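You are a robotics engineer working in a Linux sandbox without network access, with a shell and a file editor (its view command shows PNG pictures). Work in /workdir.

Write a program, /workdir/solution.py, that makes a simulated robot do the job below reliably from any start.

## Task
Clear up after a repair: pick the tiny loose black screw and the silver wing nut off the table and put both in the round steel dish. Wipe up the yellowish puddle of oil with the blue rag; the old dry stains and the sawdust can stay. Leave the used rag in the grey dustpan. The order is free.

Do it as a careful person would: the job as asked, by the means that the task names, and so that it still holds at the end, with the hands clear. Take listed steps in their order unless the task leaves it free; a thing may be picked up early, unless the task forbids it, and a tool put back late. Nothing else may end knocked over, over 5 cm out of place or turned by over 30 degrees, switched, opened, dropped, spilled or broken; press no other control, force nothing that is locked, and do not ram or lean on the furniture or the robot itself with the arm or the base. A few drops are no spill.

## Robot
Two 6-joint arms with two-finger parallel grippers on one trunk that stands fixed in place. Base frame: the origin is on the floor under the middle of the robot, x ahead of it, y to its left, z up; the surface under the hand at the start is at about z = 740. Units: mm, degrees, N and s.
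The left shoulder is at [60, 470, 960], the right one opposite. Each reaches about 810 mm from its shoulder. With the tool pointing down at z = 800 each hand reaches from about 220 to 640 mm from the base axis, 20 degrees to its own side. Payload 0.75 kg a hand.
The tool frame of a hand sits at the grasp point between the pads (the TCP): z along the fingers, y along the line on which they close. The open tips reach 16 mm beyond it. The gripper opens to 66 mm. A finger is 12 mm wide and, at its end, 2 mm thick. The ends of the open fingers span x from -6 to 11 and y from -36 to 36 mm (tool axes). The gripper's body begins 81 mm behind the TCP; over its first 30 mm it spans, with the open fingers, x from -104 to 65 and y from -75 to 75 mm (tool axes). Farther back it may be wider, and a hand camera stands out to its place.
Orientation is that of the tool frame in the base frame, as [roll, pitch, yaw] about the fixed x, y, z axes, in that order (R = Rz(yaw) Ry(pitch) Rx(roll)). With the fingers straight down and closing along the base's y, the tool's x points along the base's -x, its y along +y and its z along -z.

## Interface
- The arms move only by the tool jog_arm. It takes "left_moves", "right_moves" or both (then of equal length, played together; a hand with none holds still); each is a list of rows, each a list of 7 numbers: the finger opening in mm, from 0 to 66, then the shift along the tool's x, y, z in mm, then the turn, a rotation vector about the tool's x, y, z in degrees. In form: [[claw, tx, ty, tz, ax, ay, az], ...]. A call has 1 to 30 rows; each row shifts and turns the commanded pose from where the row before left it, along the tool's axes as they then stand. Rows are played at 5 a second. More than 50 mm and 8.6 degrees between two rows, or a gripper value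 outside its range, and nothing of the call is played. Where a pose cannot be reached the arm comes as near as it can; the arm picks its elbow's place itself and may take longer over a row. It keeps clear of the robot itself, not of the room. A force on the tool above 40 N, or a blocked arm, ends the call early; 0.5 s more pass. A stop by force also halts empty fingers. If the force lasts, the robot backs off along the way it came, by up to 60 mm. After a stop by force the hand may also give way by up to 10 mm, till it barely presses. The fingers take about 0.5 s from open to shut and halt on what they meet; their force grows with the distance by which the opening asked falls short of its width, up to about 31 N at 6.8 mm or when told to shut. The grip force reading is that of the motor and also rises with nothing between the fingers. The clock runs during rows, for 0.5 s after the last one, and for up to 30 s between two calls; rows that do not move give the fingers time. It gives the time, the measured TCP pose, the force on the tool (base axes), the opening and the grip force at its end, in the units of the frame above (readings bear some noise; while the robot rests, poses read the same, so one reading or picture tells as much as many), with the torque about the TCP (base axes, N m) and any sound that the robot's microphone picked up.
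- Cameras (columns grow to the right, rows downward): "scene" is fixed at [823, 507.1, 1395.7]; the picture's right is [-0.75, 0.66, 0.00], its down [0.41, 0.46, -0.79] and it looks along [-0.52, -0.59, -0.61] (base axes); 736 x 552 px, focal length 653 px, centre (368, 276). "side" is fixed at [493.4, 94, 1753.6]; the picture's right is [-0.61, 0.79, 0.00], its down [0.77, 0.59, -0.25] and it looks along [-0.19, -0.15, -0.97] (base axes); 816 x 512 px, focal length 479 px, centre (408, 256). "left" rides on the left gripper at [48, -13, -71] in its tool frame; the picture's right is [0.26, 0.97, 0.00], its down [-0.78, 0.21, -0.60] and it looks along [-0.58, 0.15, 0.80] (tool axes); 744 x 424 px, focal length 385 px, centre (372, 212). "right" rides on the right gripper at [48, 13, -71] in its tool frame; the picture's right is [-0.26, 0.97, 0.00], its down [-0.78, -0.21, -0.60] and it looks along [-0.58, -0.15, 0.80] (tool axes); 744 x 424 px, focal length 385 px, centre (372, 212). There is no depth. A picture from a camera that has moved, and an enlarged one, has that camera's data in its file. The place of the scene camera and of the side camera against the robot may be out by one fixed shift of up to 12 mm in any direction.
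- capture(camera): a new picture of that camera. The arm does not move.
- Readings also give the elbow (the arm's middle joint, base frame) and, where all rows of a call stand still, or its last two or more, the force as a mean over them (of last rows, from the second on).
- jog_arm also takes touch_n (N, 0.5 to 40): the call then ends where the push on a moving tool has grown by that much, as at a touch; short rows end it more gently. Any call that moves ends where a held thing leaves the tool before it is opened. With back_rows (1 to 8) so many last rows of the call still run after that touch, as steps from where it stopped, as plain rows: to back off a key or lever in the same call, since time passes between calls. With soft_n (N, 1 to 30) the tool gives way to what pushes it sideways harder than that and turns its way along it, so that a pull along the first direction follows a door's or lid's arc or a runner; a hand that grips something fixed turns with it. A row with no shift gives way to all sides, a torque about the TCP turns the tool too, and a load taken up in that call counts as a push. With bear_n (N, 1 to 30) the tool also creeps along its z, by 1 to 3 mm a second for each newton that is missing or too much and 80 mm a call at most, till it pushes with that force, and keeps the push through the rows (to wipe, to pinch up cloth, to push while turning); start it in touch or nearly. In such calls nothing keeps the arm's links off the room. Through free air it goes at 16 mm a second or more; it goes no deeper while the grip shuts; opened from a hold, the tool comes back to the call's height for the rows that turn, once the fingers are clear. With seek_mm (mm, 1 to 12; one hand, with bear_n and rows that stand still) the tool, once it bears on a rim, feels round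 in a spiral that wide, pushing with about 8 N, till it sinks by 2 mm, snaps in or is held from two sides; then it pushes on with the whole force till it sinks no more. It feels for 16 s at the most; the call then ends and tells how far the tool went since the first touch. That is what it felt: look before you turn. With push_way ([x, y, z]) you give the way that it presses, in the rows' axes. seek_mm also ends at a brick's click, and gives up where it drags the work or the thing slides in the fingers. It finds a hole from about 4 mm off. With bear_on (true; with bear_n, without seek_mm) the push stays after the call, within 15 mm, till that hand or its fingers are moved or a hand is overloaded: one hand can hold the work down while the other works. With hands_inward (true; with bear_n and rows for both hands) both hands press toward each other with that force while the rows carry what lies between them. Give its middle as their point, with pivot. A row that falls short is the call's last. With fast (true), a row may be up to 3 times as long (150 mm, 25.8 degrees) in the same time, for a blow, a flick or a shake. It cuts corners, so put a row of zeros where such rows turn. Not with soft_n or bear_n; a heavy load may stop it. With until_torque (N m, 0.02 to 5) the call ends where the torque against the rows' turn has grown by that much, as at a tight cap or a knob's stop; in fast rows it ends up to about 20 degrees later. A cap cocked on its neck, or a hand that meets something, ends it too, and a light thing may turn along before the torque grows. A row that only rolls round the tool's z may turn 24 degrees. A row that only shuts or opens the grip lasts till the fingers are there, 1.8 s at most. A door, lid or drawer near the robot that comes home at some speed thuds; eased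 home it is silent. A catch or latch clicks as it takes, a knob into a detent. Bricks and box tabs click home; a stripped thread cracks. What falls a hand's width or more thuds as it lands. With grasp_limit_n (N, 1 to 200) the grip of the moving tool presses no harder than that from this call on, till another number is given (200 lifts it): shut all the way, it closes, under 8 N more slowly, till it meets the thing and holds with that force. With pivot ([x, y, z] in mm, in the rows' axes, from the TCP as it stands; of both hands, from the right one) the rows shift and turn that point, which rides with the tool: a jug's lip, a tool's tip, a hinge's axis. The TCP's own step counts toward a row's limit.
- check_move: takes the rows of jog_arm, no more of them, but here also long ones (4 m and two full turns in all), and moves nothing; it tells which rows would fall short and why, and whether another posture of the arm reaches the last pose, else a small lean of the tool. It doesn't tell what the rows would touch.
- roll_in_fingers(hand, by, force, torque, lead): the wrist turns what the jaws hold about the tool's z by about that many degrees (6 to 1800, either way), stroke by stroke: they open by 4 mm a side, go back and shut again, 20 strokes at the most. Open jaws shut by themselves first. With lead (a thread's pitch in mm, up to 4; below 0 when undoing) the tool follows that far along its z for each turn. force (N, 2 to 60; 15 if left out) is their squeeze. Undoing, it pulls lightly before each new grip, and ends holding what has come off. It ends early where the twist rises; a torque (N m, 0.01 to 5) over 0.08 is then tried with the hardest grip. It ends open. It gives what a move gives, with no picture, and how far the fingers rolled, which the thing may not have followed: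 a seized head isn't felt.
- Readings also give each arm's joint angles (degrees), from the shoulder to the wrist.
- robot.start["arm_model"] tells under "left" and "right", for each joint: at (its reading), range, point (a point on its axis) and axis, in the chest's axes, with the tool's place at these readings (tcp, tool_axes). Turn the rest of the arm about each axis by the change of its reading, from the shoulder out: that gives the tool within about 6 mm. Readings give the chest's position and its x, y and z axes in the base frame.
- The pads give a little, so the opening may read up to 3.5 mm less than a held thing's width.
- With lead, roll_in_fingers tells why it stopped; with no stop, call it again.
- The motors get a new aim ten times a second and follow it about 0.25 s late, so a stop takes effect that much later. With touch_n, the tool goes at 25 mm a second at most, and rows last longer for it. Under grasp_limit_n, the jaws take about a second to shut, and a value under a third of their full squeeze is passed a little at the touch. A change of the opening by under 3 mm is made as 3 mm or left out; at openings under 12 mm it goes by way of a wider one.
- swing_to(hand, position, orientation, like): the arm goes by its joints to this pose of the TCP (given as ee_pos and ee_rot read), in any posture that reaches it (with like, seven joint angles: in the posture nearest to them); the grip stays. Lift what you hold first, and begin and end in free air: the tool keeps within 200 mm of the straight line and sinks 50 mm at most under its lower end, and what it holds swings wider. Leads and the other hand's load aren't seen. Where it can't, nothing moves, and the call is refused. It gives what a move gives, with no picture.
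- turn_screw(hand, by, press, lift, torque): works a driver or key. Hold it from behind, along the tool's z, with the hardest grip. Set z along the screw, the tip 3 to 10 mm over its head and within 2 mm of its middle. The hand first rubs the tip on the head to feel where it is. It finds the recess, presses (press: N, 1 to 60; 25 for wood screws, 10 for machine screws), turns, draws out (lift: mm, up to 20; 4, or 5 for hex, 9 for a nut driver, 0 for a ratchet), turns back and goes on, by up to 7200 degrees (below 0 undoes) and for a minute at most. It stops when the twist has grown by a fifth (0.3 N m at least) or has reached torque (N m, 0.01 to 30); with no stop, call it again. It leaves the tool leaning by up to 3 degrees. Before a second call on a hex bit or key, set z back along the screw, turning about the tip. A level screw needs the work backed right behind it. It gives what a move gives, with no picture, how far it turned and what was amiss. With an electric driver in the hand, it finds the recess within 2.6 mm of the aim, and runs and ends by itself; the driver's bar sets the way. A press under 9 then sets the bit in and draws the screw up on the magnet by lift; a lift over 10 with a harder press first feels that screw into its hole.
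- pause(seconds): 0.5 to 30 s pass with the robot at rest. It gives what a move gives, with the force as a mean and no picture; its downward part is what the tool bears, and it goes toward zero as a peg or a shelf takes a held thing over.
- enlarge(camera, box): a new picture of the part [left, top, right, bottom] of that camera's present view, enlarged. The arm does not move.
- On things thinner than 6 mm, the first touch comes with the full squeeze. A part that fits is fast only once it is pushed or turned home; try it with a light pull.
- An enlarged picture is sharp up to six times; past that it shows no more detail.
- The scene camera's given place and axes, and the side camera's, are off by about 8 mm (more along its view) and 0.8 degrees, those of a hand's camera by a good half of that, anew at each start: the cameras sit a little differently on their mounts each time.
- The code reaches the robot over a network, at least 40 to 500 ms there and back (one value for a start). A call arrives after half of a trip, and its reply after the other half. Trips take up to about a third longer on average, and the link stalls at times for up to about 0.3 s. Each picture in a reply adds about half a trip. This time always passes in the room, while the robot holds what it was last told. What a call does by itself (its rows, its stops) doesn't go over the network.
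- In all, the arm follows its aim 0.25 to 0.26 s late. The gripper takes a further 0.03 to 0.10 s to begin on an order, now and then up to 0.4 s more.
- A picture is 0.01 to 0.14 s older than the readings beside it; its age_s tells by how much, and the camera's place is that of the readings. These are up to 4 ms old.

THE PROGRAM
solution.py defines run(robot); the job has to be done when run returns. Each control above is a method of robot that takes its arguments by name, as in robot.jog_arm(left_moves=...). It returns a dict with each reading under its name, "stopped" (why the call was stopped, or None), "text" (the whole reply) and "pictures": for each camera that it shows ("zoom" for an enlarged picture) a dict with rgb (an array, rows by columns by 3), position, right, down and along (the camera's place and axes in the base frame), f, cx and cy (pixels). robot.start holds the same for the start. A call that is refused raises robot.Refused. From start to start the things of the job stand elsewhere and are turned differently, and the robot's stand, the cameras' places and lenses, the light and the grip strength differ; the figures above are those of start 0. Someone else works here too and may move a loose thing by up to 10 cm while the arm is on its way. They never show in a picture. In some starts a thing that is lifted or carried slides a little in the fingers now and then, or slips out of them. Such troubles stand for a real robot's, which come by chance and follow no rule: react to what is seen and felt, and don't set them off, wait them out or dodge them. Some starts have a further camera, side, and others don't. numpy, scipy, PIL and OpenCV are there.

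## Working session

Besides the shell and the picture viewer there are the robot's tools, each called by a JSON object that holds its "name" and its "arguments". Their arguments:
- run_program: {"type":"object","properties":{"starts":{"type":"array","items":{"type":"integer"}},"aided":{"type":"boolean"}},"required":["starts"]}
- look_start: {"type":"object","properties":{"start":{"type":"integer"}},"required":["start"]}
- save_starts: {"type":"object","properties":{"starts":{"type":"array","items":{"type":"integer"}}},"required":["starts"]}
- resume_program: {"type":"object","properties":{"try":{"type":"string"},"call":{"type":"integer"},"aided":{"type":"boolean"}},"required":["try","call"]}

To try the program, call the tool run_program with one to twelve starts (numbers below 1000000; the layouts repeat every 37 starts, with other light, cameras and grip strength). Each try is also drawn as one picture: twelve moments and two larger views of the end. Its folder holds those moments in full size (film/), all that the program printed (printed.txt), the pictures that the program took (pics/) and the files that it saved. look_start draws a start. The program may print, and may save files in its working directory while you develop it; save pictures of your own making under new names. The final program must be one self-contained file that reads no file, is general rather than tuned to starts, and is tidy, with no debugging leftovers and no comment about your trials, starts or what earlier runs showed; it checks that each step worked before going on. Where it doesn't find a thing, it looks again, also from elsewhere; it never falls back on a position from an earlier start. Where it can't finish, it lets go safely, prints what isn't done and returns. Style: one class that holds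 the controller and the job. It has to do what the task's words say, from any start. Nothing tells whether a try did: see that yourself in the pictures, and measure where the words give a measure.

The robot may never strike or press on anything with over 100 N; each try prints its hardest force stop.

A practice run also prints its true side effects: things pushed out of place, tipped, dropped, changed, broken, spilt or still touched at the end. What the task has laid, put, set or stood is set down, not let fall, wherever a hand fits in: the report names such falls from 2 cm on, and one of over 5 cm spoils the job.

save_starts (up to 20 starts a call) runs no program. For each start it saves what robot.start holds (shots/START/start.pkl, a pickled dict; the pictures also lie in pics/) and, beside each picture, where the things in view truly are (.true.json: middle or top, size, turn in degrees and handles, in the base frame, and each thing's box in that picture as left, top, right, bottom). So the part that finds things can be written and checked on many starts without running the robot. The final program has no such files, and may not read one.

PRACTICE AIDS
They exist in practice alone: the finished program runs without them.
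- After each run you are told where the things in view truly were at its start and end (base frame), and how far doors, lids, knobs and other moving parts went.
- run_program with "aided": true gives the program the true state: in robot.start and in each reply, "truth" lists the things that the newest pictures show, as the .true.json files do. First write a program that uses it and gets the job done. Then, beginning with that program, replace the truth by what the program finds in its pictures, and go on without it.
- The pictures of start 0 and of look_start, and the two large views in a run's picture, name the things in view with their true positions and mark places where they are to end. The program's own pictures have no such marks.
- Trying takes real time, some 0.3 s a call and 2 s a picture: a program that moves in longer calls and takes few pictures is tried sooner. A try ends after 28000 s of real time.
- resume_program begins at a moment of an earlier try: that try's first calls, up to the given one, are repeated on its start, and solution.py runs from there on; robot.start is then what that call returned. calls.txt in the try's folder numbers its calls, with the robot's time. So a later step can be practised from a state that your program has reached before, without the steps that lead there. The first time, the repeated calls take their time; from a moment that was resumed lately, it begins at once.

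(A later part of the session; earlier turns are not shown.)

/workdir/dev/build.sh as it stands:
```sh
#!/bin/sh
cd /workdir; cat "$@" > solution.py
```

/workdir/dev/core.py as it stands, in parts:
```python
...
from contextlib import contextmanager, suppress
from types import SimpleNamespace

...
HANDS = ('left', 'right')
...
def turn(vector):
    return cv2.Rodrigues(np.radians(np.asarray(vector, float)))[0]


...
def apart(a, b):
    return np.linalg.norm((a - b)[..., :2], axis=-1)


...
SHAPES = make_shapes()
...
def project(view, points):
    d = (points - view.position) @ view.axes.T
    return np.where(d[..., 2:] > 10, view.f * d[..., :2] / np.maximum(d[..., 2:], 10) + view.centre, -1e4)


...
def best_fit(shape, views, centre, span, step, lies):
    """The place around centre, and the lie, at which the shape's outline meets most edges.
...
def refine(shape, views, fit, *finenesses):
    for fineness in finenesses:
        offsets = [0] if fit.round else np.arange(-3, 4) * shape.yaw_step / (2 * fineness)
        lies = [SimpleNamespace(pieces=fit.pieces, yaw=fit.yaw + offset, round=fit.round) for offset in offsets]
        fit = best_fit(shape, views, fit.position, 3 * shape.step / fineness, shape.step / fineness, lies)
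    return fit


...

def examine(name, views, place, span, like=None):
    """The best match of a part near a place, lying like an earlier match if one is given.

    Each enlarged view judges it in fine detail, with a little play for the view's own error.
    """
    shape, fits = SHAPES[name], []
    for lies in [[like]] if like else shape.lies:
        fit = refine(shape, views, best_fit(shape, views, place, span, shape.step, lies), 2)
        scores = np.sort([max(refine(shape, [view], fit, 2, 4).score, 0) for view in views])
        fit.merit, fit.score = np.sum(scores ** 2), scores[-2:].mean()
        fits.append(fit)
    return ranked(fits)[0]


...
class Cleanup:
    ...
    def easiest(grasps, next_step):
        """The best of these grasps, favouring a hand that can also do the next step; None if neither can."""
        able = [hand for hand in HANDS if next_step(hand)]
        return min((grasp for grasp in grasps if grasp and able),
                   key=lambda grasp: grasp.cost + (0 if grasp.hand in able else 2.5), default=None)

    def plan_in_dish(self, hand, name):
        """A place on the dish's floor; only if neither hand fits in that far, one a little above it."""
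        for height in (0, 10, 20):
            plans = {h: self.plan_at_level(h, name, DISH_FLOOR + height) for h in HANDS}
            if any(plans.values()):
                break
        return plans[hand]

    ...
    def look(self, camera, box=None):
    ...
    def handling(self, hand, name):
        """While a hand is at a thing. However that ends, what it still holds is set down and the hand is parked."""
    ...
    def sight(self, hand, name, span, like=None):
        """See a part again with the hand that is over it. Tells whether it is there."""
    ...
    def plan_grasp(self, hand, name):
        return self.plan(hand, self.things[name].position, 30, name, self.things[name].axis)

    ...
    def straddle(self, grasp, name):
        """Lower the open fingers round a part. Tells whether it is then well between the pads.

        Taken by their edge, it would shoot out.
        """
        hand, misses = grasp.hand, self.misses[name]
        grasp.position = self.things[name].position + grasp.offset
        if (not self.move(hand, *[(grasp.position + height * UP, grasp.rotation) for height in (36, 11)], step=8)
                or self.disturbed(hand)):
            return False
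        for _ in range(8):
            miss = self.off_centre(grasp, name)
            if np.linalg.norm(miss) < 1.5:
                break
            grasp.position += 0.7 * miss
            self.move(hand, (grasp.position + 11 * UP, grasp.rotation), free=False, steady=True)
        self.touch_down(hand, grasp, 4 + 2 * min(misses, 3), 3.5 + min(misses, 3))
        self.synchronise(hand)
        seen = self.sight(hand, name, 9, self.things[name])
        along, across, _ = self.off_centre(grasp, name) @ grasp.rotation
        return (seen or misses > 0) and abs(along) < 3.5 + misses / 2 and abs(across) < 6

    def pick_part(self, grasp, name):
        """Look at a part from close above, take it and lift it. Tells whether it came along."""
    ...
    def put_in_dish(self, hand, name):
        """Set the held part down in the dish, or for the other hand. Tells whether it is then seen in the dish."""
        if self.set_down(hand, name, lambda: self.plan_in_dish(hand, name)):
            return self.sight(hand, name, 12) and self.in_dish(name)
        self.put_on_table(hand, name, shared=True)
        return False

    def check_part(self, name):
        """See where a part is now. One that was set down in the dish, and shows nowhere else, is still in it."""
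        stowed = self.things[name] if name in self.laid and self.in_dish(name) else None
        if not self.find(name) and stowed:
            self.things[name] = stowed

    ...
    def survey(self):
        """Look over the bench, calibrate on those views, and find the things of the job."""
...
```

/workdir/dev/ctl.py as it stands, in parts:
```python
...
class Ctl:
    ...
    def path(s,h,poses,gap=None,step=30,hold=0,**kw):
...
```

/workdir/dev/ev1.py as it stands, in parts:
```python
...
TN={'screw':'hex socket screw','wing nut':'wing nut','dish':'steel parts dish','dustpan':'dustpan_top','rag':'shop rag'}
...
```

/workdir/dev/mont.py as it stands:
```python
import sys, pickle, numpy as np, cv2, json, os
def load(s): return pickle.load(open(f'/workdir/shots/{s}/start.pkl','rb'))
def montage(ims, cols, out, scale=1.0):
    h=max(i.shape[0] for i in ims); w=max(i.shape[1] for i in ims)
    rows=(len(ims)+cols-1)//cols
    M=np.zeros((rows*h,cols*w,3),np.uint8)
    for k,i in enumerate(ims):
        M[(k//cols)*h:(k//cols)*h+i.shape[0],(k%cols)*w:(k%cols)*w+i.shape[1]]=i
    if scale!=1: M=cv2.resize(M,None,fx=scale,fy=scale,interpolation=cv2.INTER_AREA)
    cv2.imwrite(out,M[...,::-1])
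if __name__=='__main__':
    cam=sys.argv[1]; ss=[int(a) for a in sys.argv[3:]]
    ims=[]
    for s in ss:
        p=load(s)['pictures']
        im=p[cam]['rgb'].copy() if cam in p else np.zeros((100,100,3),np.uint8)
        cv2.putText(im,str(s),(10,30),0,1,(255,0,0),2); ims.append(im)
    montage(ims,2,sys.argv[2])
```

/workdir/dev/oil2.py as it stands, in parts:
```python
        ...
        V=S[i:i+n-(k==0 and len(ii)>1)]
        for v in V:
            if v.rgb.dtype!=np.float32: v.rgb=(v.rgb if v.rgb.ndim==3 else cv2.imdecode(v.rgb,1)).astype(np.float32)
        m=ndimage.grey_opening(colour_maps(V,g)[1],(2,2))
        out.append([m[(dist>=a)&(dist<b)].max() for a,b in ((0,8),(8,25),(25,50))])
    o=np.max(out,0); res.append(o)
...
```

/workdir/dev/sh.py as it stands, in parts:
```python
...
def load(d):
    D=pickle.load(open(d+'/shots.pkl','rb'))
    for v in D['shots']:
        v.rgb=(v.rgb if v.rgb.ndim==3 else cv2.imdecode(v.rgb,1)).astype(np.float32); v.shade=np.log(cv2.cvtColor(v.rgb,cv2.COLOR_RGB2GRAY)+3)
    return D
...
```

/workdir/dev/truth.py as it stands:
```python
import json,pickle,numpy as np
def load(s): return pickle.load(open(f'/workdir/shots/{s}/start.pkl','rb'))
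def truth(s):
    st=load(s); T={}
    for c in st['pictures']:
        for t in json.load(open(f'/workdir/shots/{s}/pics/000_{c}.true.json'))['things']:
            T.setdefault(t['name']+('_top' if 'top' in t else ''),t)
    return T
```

View /workdir/runs/031_start431967/film.png

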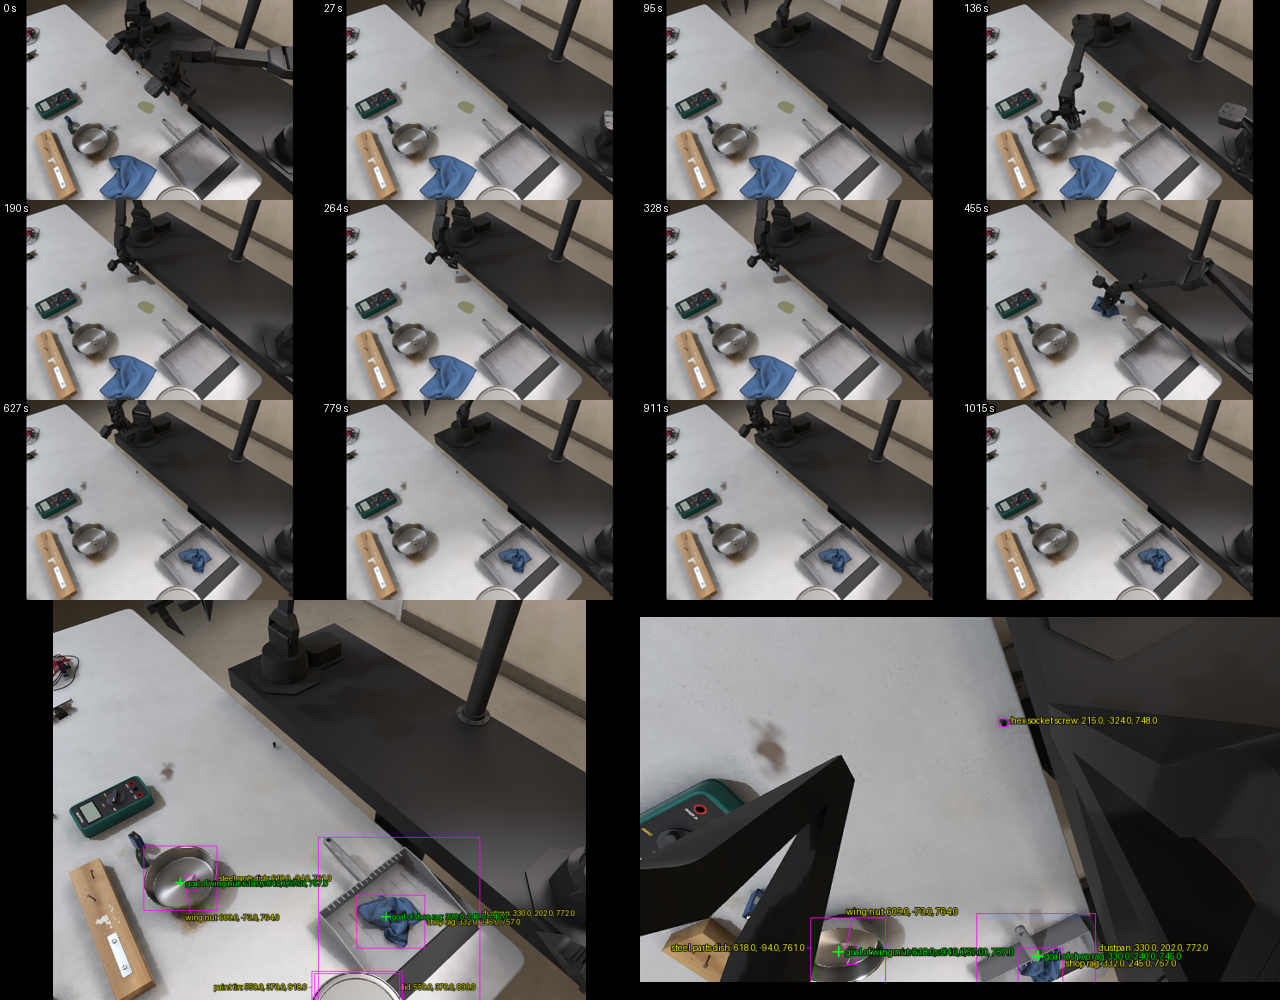

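View /workdir/view/a.png

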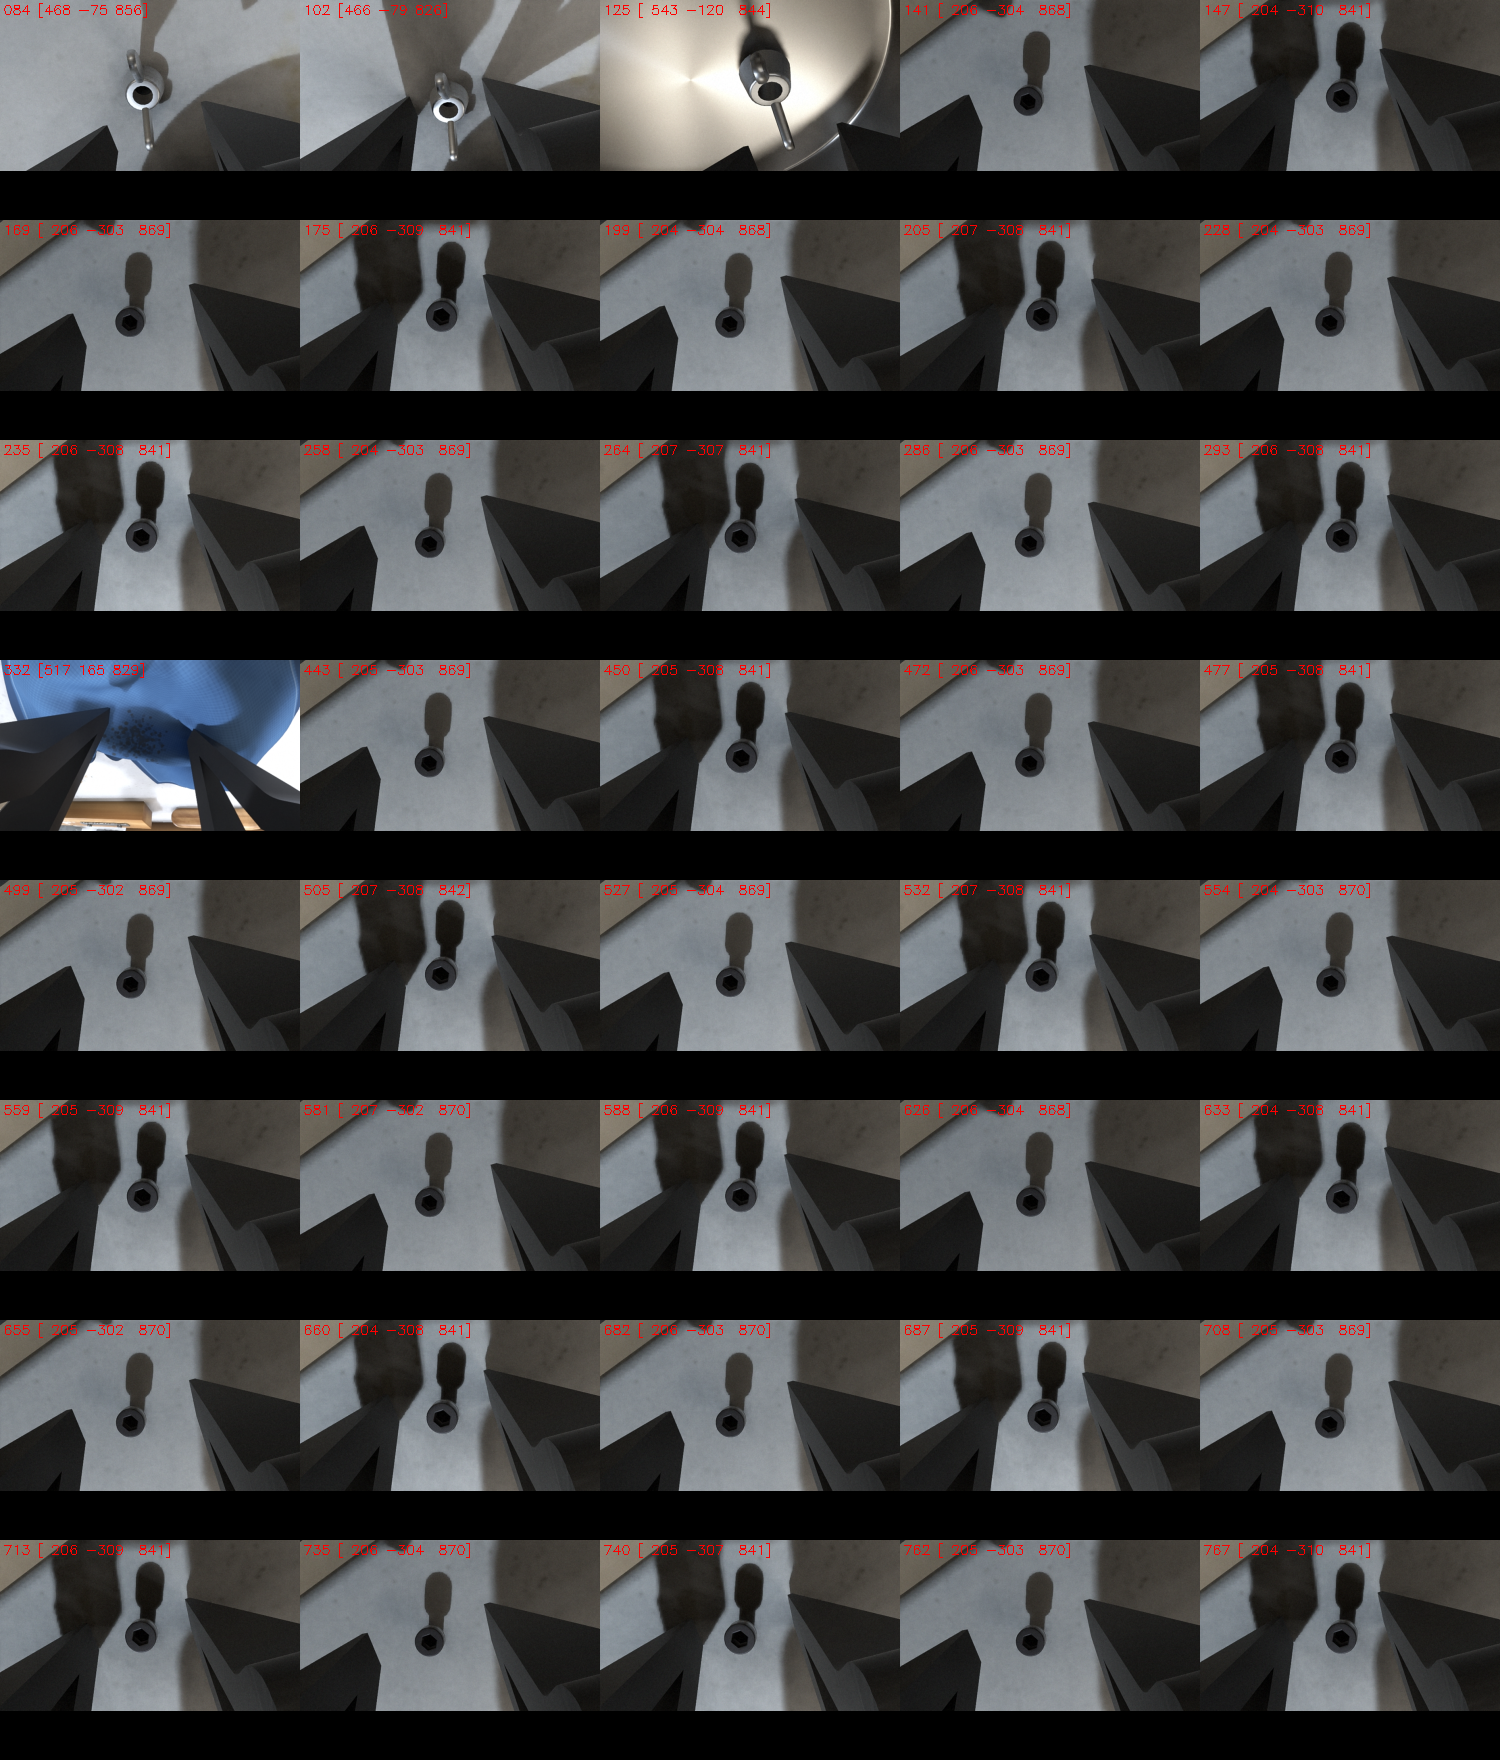

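```bash
cd /workdir; cat > dev/exp_screw.py <<'E'
def job(c):
    c.survey()
    for _ in range(2):
        g=c.easiest((c.plan_grasp(h,'screw') for h in HANDS),lambda h:c.plan_in_dish(h,'screw'))
        with c.handling(g.hand,'screw'):
            ok=c.pick_part(g,'screw') and c.put_in_dish(g.hand,'screw')
        if ok: break
        c.check_part('screw')
E
dev/build.sh dev/core.py dev/devcls.py dev/exp_screw.py; cat dev/sh.py | head -40; sed -n 1,30p dev/ev1.py | cut -c1-220
```

```text
import sys,pickle,cv2,numpy as np; sys.path.insert(0,'/workdir/dev')
from mont import montage
from core import project
def load(d):
    D=pickle.load(open(d+'/shots.pkl','rb'))
    for v in D['shots']:
        v.rgb=(v.rgb if v.rgb.ndim==3 else cv2.imdecode(v.rgb,1)).astype(np.float32); v.shade=np.log(cv2.cvtColor(v.rgb,cv2.COLOR_RGB2GRAY)+3)
    return D
if __name__=='__main__':
    D=load(sys.argv[1]); S=D['shots']
    if len(sys.argv)==2: print(' '.join('%d:%s/%s'%(i,s.camera,s.tag) for i,s in enumerate(S)))
    else:
        cols=int(sys.argv[2]); sc=float(sys.argv[3]); ims=[]
        for i in sys.argv[4:]:
            s=S[int(i)]; im=s.rgb.astype(np.uint8); cv2.putText(im,'%s %s'%(i,s.tag),(10,30),0,1,(255,0,0),2)
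            for n,t in getattr(s,'T',D['T']).items():
                if n in('hex socket screw','wing nut','steel parts dish'):
                    c=np.array(t['centre'],float); 
                    for z in t['foot_top_z']:
                        c[2]=z; u=project(s,c); cv2.drawMarker(im,(int(u[0]),int(u[1])),(255,0,255),cv2.MARKER_CROSS,7,1)
            ims.append(im)
        montage(ims,cols,'/workdir/view/a.png',sc)
import sys,time,glob; sys.path.insert(0,'/workdir/dev')
import core; from core import *
from sh import load
import truth
np.set_printoptions(precision=1,suppress=True,linewidth=200)
TN={'screw':'hex socket screw','wing nut':'wing nut','dish':'steel parts dish','dustpan':'dustpan_top','rag':'shop rag'}
def mk(D):
    c=Cleanup(SimpleNamespace(start=truth.load(0))); c.error=D['error']; return c
def ev(run,drop=()):
    D=load(run); views=[v for v in D['shots'][:8] if v.camera not in drop]; c=mk(D); T=views[-1].T; out=run[5:].ljust(12)
    for name in('dish','dustpan',*PARTS):
        t=time.time(); fs=c.candidates(name,views,BENCH); tt=T.get(TN[name]); c.things[name]=fs[0]
        tp=np.array(tt.get('top',tt.get('centre')),float) if tt else fs[0].position
        G=[f for f in fs if apart(f.position,tp)<15]; B=[f for f in fs if apart(f.position,tp)>=15]
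        m=lambda L,k:max([getattr(f,k) for f in L],default=0)
        out+=' | %s %.2f/%.2f s %.2f/%.2f'%(name[:4],m(G,'merit'),m(B,'merit'),m(G,'score'),m(B,'score'))
        if B and name in PARTS and m(B,'merit')>.5*m(G,'merit'): out+=' %s'%B[0].position[:2].round(0)
    return out
def both(r): return ev(r)+'\n'+ev(r,('side',))
if __name__=='__main__':
    from multiprocessing import Pool
    cv2.setNumThreads(1)
    for o in Pool(2).imap(both,sys.argv[1:]): print(o,flush=True)
```

{"name": "run_program", "arguments": {"starts": [431967], "aided": true}}

```text
start 431967: the program ran to its end; ended at 158 s after 88 calls; force stops 0; side effects: none; picture: runs/032_start431967/film.png
truly, at the start (base frame, mm): steel parts dish middle [618.0, -94.0, 761.0], turned -1.0 degrees; wing nut middle [507.0, -97.0, 750.0], turned -18.0 degrees; shop rag middle [597.0, 137.0, 751.0], its own corners [[625.0, 164.0, 741.0], [697.0, 104.0, 741.0], [606.0, 29.0, 765.0], [479.0, 180.0, 741.0]], 54% lying open; dustpan top [330.0, 240.0, 745.0], turned 90.0 degrees; dustpan middle [330.0, 202.0, 772.0], turned 90.0 degrees; lid middle [550.0, 370.0, 899.0], turned -90.0 degrees; paint tin middle [550.0, 370.0, 818.0], turned -90.0 degrees; nine-volt battery middle [660.0, -200.0, 764.0], turned -111.0 degrees; nine-volt battery middle [650.0, -250.0, 764.0], turned -76.0 degrees
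truly, at the end (base frame, mm): hex socket screw middle [215.0, -324.0, 748.0], turned -163.0 degrees; steel parts dish middle [618.0, -94.0, 761.0], turned -1.0 degrees; wing nut middle [507.0, -97.0, 750.0], turned -18.0 degrees; shop rag middle [597.0, 137.0, 751.0], its own corners [[625.0, 164.0, 741.0], [697.0, 104.0, 741.0], [606.0, 29.0, 765.0], [479.0, 180.0, 741.0]], 54% lying open; dustpan top [330.0, 240.0, 745.0], turned 90.0 degrees; lid middle [550.0, 370.0, 899.0], turned -90.0 degrees; paint tin middle [550.0, 370.0, 818.0], turned -90.0 degrees; dustpan middle [330.0, 202.0, 772.0], turned 90.0 degrees
truly, parts that move: degreaser bottle trigger turns from 0 (shut) to 20 (open) degrees: -0 at the start, -0 to -0 on the way, -0 at the end; multimeter dial turns from -60 (shut) to 60 (open) degrees: -60 at the start, -60 to -60 on the way, -60 at the end
```

```bash
cd /workdir; cp dev/core_v5.py solution.py; cut -c1-200 runs/032_start431967/log.txt
```

```text
  0.9 > park ['left']
  6.3 > park ['right']
 10.7 > tour []
 27.2 > park ['left']
 47.4 > park ['right']
cal
left [-0.22 -0.41  0.33 -0.48 -0.17  3.46  0.19  0.47 -0.1   0.14  0.8   0.02] [-4.4  -0.83  6.05] [197. 201. 207.]
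right [ 0.41  0.3   0.1  -1.   -2.16 -0.34 -1.81 -4.01  5.98  0.13  0.29 -0.03] [-3.4   5.62 -6.68] [174. 178. 182.]
scene [-0.5  -0.42  0.8   8.9  14.41 -5.59] None [175. 173. 175.]
side [-0.32 -0.93 -0.07 -3.83 12.16  2.31] None [171. 173. 175.]
   fit dish v0.. n14 -> [629. -95. 740.] yaw 0 rest 0 score 0.54 next [0.34, 0.28, 0.25] | err [11. -1.]
   fit dustpan v0.. n14 -> [336. 242. 740.] yaw 90 rest 0 score 0.54 next [0.33, 0.19, 0.17] | err [6. 2.]
   fit wing nut v0.. n14 -> [516. -98. 740.] yaw 162 rest 0 score 0.42 next [0.26, 0.21, 0.23] | err [ 9. -1.]
   ex wing nut v14 n4 [516. -98. 740.] -> 0.55 r0 yaw 162 d [1. 0.] err [10. -1.]
   fit screw v0.. n14 -> [ 223. -326.  740.] yaw 0 rest 0 score 0.60 next [0.29, 0.34, 0.38] | err [ 8. -2.]
   ex screw v18 n4 [ 223. -326.  740.] -> 0.61 r0 yaw 0 d [ 1. -1.] err [ 8. -2.]
   rag v0.. (array([590., 135., 750.]), 24894, 0.0) [597. 137. 751.]
   oil v0.. (929, array([ 328., -102.,  740.]))
 96.6 > pick_part ['screw']
106.9 right -> [ 224. -327.  819.] err [-0.9 -0.  -0. ] lean 18 F [3.2, 1.8, 6.6] gap 30.0 
108.4 right -> [ 224. -327.  789.] err [ 1.2 -0.3 -0.1] lean 18 F [3.5, 2.1, 5.6] gap 30.0 
   ex screw v22 n1 [ 223. -326.  740.] -> 0.58 r0 yaw 0 d [ 0. -5.] err [ 8. -7.]
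110.8 right -> [ 224. -332.  768.] err [-1.7 -1.8 -0.3] lean 18 F [-2.4, -2.9, 6.7] gap 30.0 
111.8 right -> [ 225. -330.  768.] err [-2.9 -2.8 -1.6] lean 18 F [-6.5, -5.1, 6.0] gap 30.0 
112.9 right -> [ 226. -329.  768.] err [-2.5 -2.8 -2.1] lean 18 F [-7.5, -5.1, 5.2] gap 30.0 
113.9 right touch [ 226. -329.  757.]: 4.0/12N xy [-2.7 -3.1] F [-4.3, -5.3, 11.9] 
   ex screw v23 n1 [ 223. -331.  740.] -> 0.38 r0 yaw 0 d [-10.   9.] err [-1.  2.]
   !! straddle screw off(seen) [11.6  6.4  3.8]  off(read) [0.2 0.9 0.1]
115.0 > set_down ['right', 'screw']
115.0 > park ['right']
117.2 right -> [ 224. -333.  806.] err [ 1.  -0.  -0.5] lean 18 F [-2.6, 1.1, -10.2] gap 30.0 
122.6 > find ['screw']
   ex screw v24 n4 [ 214. -322.  740.] -> 0.61 r0 yaw 0 d [10. -4.] err [ 8. -2.]
126.0 > pick_part ['screw']
136.3 right -> [ 224. -326.  819.] err [-0.2 -1.2 -0.4] lean 18 F [1.5, 2.5, 6.9] gap 30.0 
137.7 right -> [ 224. -326.  789.] err [ 1.5 -0.2 -1.2] lean 18 F [4.7, 0.6, 6.7] gap 30.0 
   ex screw v28 n1 [ 223. -326.  740.] -> 0.59 r0 yaw 0 d [ 0. -6.] err [ 8. -8.]
140.2 right -> [ 224. -332.  768.] err [-2.2 -1.8 -0.7] lean 18 F [-3.9, -1.0, 5.9] gap 30.0 
141.2 right -> [ 225. -331.  768.] err [-3.5 -2.6 -1.8] lean 18 F [-8.3, -4.1, 5.1] gap 30.0 
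142.3 right -> [ 227. -330.  768.] err [-2.6 -2.6 -1.6] lean 18 F [-9.1, -4.3, 4.1] gap 30.0 
143.3 right touch [ 227. -330.  757.]: 3.8/13N xy [-3.5 -2.9] F [-8.0, -4.2, 13.1] 
   ex screw v29 n1 [ 223. -332.  740.] -> 0.38 r0 yaw 0 d [-10.   9.] err [-1.  1.]
   !! straddle screw off(seen) [11.   6.5  3.6]  off(read) [-0.4  1.  -0.1]
144.4 > set_down ['right', 'screw']
144.4 > park ['right']
146.6 right -> [ 223. -333.  806.] err [-0.   0.5 -1.7] lean 19 F [-3.4, -0.5, -10.1] gap 30.0 
152.1 > find ['screw']
   ex screw v30 n4 [ 214. -323.  740.] -> 0.62 r0 yaw 0 d [10. -4.] err [ 8. -2.]
cpu 45 mem 285
```

```bash
cd /workdir; export OMP_NUM_THREADS=1 OPENBLAS_NUM_THREADS=1; cat > dev/t_s.py <<'E'
import sys; sys.path.insert(0,'/workdir/dev')
from ev1 import *
D=load('runs/032_start431967'); S=D['shots']; sh=SHAPES['screw']; like=sh.lies[0][0]; ims=[]
def draw(im,v,f,col):
    for p in f.pieces:
        u=project(v,p@turn([0,0,f.yaw]).T+f.position); cv2.polylines(im,[cv2.convexHull(u.astype(np.int32))],True,col,1)
for i,pl in ((22,[223,-326,740.]),(23,[223,-331,740.]),(28,[223,-326,740.]),(29,[223,-332,740.])):
    v=S[i]; im=np.clip(v.rgb*1.5,0,255).astype(np.uint8)
    for span,col in ((9,(255,0,0)),(3,(0,255,0))):
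        f=examine('screw',[v],np.array(pl),span,like); print(i,span,f.position,f.score); draw(im,v,f,col)
    ims.append(im)
cv2.imwrite('view/a.png',np.vstack([np.hstack(ims[:2]),np.hstack(ims[2:])])[...,::-1])
E
python dev/t_s.py; cat dev/sc.py | cut -c1-200; grep -h "straddle" runs/02[2-6]*/log.txt | cut -c1-100 | sort | awk '{print}' | wc -l; grep -h "!! straddle" runs/0*/log.txt
```

```text
22 9 [ 223.  -331.6  740. ] 0.59044653
22 3 [ 223.  -330.8  740. ] 0.5833525
23 9 [ 214.  -322.6  740. ] 0.38084483
23 3 [ 223.  -331.9  740. ] 0.55430543
28 9 [ 223.  -331.6  740. ] 0.57312435
28 3 [ 222.4 -330.2  740. ] 0.5815343
29 9 [ 213.4 -322.4  740. ] 0.37973326
29 3 [ 223. -332.  740.] 0.5571081
import re,glob,numpy as np,collections
R=collections.defaultdict(list)
for f in sorted(glob.glob('runs/*/log.txt')):
    if int(f[5:8])<14: continue
    for l in open(f):
        m=re.search(r'ex (wing nut|screw) v\d+ n(\d) \[([^\]]*)\] -> ([\d.]+) r(\d).*err \[([^\]]*)\]',l)
        if m:
            e=np.hypot(*map(float,m[6].split())); z=float(m[3].split()[2])
            R[m[1],'multi' if int(m[2])>1 else 'single','dish' if z>750 else 'table','true' if e<18 else 'false'].append((float(m[4]),f[5:-8],m[5],int(e)))
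for k in sorted(R):
    v=sorted(R[k]); s=[x[0] for x in v]
    print(k,len(v),np.percentile(s,[0,5,25,50,75,95,100]).round(2), v[:4] if k[3]=='true' else v[-4:])
21
   !! straddle screw off(seen) [-3.6 -0.4  0. ]  off(read) [-2.3  0.1  0. ]
   !! straddle screw off(seen) [11.6  6.4  3.8]  off(read) [0.2 0.9 0.1]
   !! straddle screw off(seen) [11.   6.5  3.6]  off(read) [-0.4  1.  -0.1]
```

View /workdir/view/a.png

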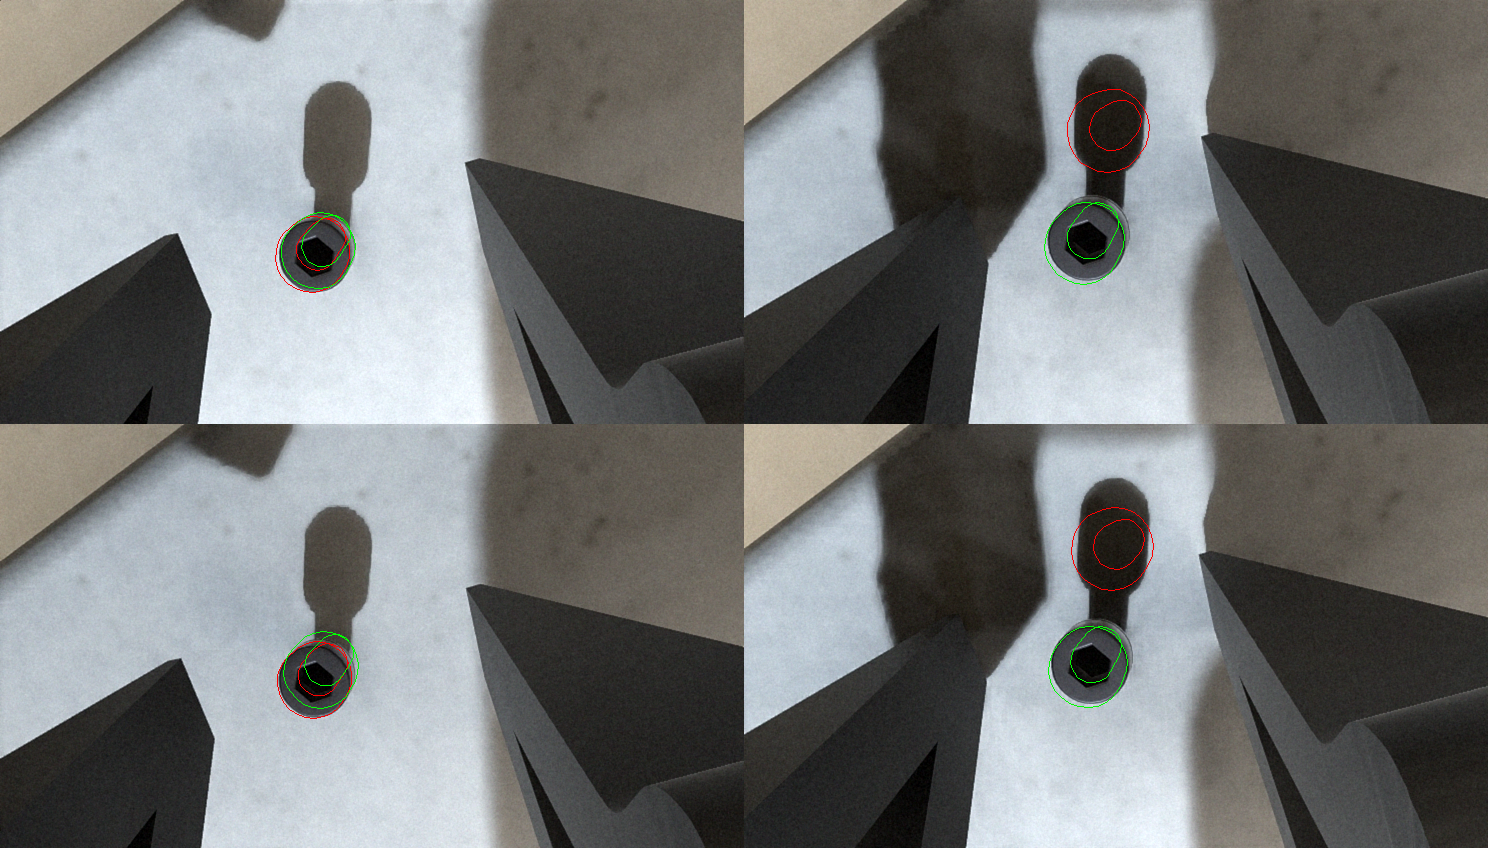

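```bash
cd /workdir; export OMP_NUM_THREADS=1 OPENBLAS_NUM_THREADS=1; python - <<'E'
s=open('dev/core.py').read()
old='''    Each enlarged view judges it in fine detail, with a little play for the view's own error.
    """
    shape, fits = SHAPES[name], []
    for lies in [[like]] if like else shape.lies:
        fit = refine(shape, views, best_fit(shape, views, place, span, shape.step, lies), 2)
'''
new='''    A shadow can pass for the part at a coarse look, so near and far matches compete. Each enlarged view judges
    them in fine detail, with a little play for the view's own error.
    """
    shape, fits = SHAPES[name], []
    for lies, share in product([[like]] if like else shape.lies, (1, 0.6, 0.3)):
        fit = refine(shape, views, best_fit(shape, views, place, share * span, shape.step, lies), 2)
'''
assert old in s; s=s.replace(old,new).replace('from types import','from itertools import product\nfrom types import'); open('dev/core.py','w').write(s)
E
cat > dev/t_s2.py <<'E'
import sys,re,glob; sys.path.insert(0,'/workdir/dev')
from ev1 import *
import core_v5 as old
def one(d):
    D=load(d); S=D['shots']; out=[]
    for l in open(d+'/log.txt'):
        m=re.search(r'ex (wing nut|screw) v(\d+) n(\d) \[([^\]]*)\] -> ([\d.]+) r(\d) yaw (-?\d+)',l)
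        if not m: continue
        name,i,n=m[1],int(m[2]),int(m[3]); pl=np.array(m[4].split(),float); V=S[i:i+n]; tag=V[0].tag
        like=None; span=9
        if n==1 and tag=='pick_part':
            L=SHAPES[name].lies[int(m[6])][0]; like=SimpleNamespace(pieces=L.pieces,round=L.round,yaw=float(m[7]))
        elif n==1: span=12
        elif tag=='find': span=24
        t=time.process_time(); a=old.examine(name,V,pl,span,like); t1=time.process_time(); b=examine(name,V,pl,span,like); t2=time.process_time()
        tt=V[-1].T.get(TN[name]); tp=np.array(tt['centre'],float) if tt else pl*np.nan
        out.append((d[5:],name,i,n,tag,like is not None,a.score,b.score,apart(a.position,b.position),apart(a.position,tp),apart(b.position,tp),t1-t,t2-t1))
    return out
if __name__=='__main__':
    from multiprocessing import Pool
    cv2.setNumThreads(1); R=sum(Pool(2).map(one,[d for d in sorted(glob.glob('runs/0*')) if int(d[5:8]) in (21,22,23,24,26,32)],1),[])
    print(len(R),'time',np.mean([r[-2] for r in R]),np.mean([r[-1] for r in R]),max(r[-1] for r in R))
    for r in R:
        if r[8]>1.5 or abs(r[6]-r[7])>.04: print(*r[:6],np.round(r[6:11],2))
E
sed -i 's/precision=1/precision=2/' dev/ev1.py; timeout 560 python dev/t_s2.py; for d in runs/0{27,28,29,30,31}_*; do ls $d/pics | grep -q side || echo "no side: $d"; done
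```

```text
(no output)
```

```bash
cd /workdir; export OMP_NUM_THREADS=1 OPENBLAS_NUM_THREADS=1; nproc; pkill -f t_s2.py; python - <<'E'
s=open('dev/t_s2.py').read()
s=s.replace("D=load(d); S=D['shots']; out=[]","S=pickle.load(open(d+'/shots.pkl','rb'))['shots']; out=[]").replace("import sys,re,glob;","import sys,re,glob,pickle;")
s=s.replace("        like=None; span=9\n","""        for v in V:
            v.shade=np.log(cv2.cvtColor((v.rgb if v.rgb.ndim==3 else cv2.imdecode(v.rgb,1)).astype(np.float32),cv2.COLOR_RGB2GRAY)+3)
        like=None; span=9
""")
s=s[:s.index("if __name__")]+"""cv2.setNumThreads(1)
for d in sys.argv[1:]:
    R=one(d); print(d,len(R),'time %.2f %.2f'%(np.mean([r[-2] for r in R]),np.mean([r[-1] for r in R])),flush=True)
    for r in R:
        if r[8]>1.5 or abs(r[6]-r[7])>.04: print('   ',*r[1:6],np.round(r[6:11],2),flush=True)
"""
open('dev/t_s2.py','w').write(s)
E
(timeout 520 python dev/t_s2.py runs/032* runs/024* > /tmp/a.txt 2>&1 &) ; timeout 520 python dev/t_s2.py runs/023* runs/021* > /tmp/b.txt 2>&1; cat /tmp/a.txt /tmp/b.txt
```

```text
1
runs/032_start431967 8 time 0.11 0.23
    screw 23 1 pick_part True [ 0.38  0.54 12.83  1.72 11.14]
    screw 28 1 pick_part True [ 0.57  0.59  1.88 11.05  9.35]
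    screw 29 1 pick_part True [ 0.38  0.56 13.58  2.26 11.31]
runs/024_start104020 13 time 0.14 0.31
    wing nut 54 1 set_down False [0.51 0.51 1.8  2.53 2.6 ]
runs/024_start163986 11 time 0.18 0.37
runs/024_start287270 13 time 0.14 0.30
runs/024_start289622 12 time 0.19 0.38
    wing nut 39 1 pick_part True [0.39 0.44 1.15 2.96 1.89]
runs/024_start449652 20 time 0.17 0.34
    screw 97 4 find False [  0.02   0.02  21.31  82.02 100.87]
runs/024_start481316 10 time 0.14 0.30
runs/024_start581704 10 time 0.14 0.30
runs/024_start893420 19 time 0.13 0.28
runs/023_start104020 32 time 0.06 0.13
runs/023_start163986 32 time 0.06 0.13
runs/023_start287270 32 time 0.05 0.12
runs/023_start581704 32 time 0.05 0.12
runs/023_start661 40 time 0.07 0.15
    screw 83 3 park False [  0.21   0.21   1.81 819.84 820.57]
    screw 104 3 park False [   0.16    0.18   10.32 1069.97 1080.3 ]
runs/023_start893420 34 time 0.09 0.21
    screw 67 4 find False [   0.14    0.14    8.4  1144.55 1143.39]
    screw 111 4 park False [   0.11    0.12    3.68 1371.06 1368.43]
    screw 123 4 park False [   0.24    0.3     2.47 1581.05 1579.2 ]
runs/021_start126181 9 time 0.20 0.39
    wing nut 13 3 park False [0.44 0.44 2.43 7.73 7.8 ]
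runs/021_start163986 57 time 0.14 0.32
    screw 92 4 park False [  0.28   0.3    8.42 870.02 876.19]
    screw 99 4 park False [  0.18   0.19   5.   574.33 569.42]
    screw 283 4 park False [  0.19   0.21   7.09 569.35 566.58]
    screw 320 4 park False [  0.19   0.22   6.48 569.76 567.23]
    screw 345 4 park False [  0.22   0.22   8.54 939.36 933.34]
    screw 349 4 park False [  0.22   0.27   2.33 559.58 561.88]
    screw 387 4 park False [  0.18   0.16   6.7  575.29 581.75]
    screw 420 4 park False [  0.19   0.21   5.72 569.   566.93]
    screw 453 4 park False [  0.22   0.24   5.43 721.   726.2 ]
    screw 493 4 park False [  0.17   0.19  15.06 575.58 590.52]
runs/021_start287270 60 time 0.15 0.34
    screw 395 3 park False [  0.21   0.23   2.11 334.58 333.43]
runs/021_start368821 13 time 0.15 0.30
    wing nut 23 1 pick_part True [0.36 0.44 0.24 3.59 3.54]
runs/021_start481316 9 time 0.22 0.45
runs/021_start575865 9 time 0.14 0.30
    screw 43 1 set_down False [ 0.04  0.06  2.68 13.09 15.57]
runs/021_start581704 10 time 0.22 0.44
runs/021_start875508 11 time 0.25 0.50
```

```bash
cd /workdir; export OMP_NUM_THREADS=1 OPENBLAS_NUM_THREADS=1; python - <<'E'
s=open('dev/core.py').read()
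old=s[s.index('def examine('):s.index("        scores = np.sort([max(refine(shape, [view]")]
new='''def examine(name, views, place, span, like=None):
    """The best match of a part near a place, lying like an earlier match if one is given.

    In that case near and far matches compete, since the part's shadow can pass for it at a coarse look.
    Each enlarged view judges a match in fine detail, with a little play for the view's own error.
    """
    shape, fits = SHAPES[name], []
    searches = [([like], share) for share in (1, 0.6, 0.3)] if like else [(lies, 1) for lies in shape.lies]
    for lies, share in searches:
        fit = refine(shape, views, best_fit(shape, views, place, share * span, shape.step, lies), 2)
'''
s=s.replace(old,new).replace('from itertools import product\n','')
o="        seen = self.sight(hand, name, 9, self.things[name])\n        along"
assert o in s; s=s.replace(o,"        seen = self.sight(hand, name, max(9 - 2 * misses, 3), self.things[name])\n        along")
open('dev/core.py','w').write(s)
E
diff dev/core_v5.py dev/core.py; python dev/t_s2.py runs/032* runs/024_start449652; cp dev/core.py dev/core_v6.py; dev/build.sh dev/core.py; awk 'length>120' solution.py; python - <<'E'
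import random,os
used={int(d.split('start')[1]) for d in os.listdir('runs') if 'start' in d}
random.seed(6); L=[l for l in range(37) if l!=29]; random.shuffle(L); L=[29]+L
S=[37*random.randrange(30,26000)+l for l in L]; assert not used&set(S)
print(S); print([s%37 for s in S])
E
```

```text
288c288,289
<     Each enlarged view judges it in fine detail, with a little play for the view's own error.
---
>     In that case near and far matches compete, since the part's shadow can pass for it at a coarse look.
>     Each enlarged view judges a match in fine detail, with a little play for the view's own error.
291,292c292,294
<     for lies in [[like]] if like else shape.lies:
<         fit = refine(shape, views, best_fit(shape, views, place, span, shape.step, lies), 2)
---
>     searches = [([like], share) for share in (1, 0.6, 0.3)] if like else [(lies, 1) for lies in shape.lies]
>     for lies, share in searches:
>         fit = refine(shape, views, best_fit(shape, views, place, share * span, shape.step, lies), 2)
1008c1010
<         seen = self.sight(hand, name, 9, self.things[name])
---
>         seen = self.sight(hand, name, max(9 - 2 * misses, 3), self.things[name])
runs/032_start431967 8 time 0.11 0.11
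    screw 23 1 pick_part True [ 0.38  0.54 12.83  1.72 11.14]
    screw 28 1 pick_part True [ 0.57  0.59  1.88 11.05  9.35]
    screw 29 1 pick_part True [ 0.38  0.56 13.58  2.26 11.31]
runs/024_start449652 20 time 0.17 0.18
[849364, 114810, 917181, 240158, 850738, 770902, 354149, 119395, 56482, 714693, 244658, 795753, 438018, 591212, 235979, 625087, 699319, 782590, 847280, 611771, 35563, 769146, 439235, 298033, 730686, 522081, 370097, 434404, 715410, 146094, 109837, 607507, 823842, 637919, 242514, 142778, 738488]
[29, 36, 25, 28, 34, 7, 22, 33, 20, 1, 14, 31, 12, 26, 30, 9, 19, 3, 17, 13, 6, 27, 8, 35, 10, 11, 23, 24, 15, 18, 21, 4, 0, 2, 16, 32, 5]
```

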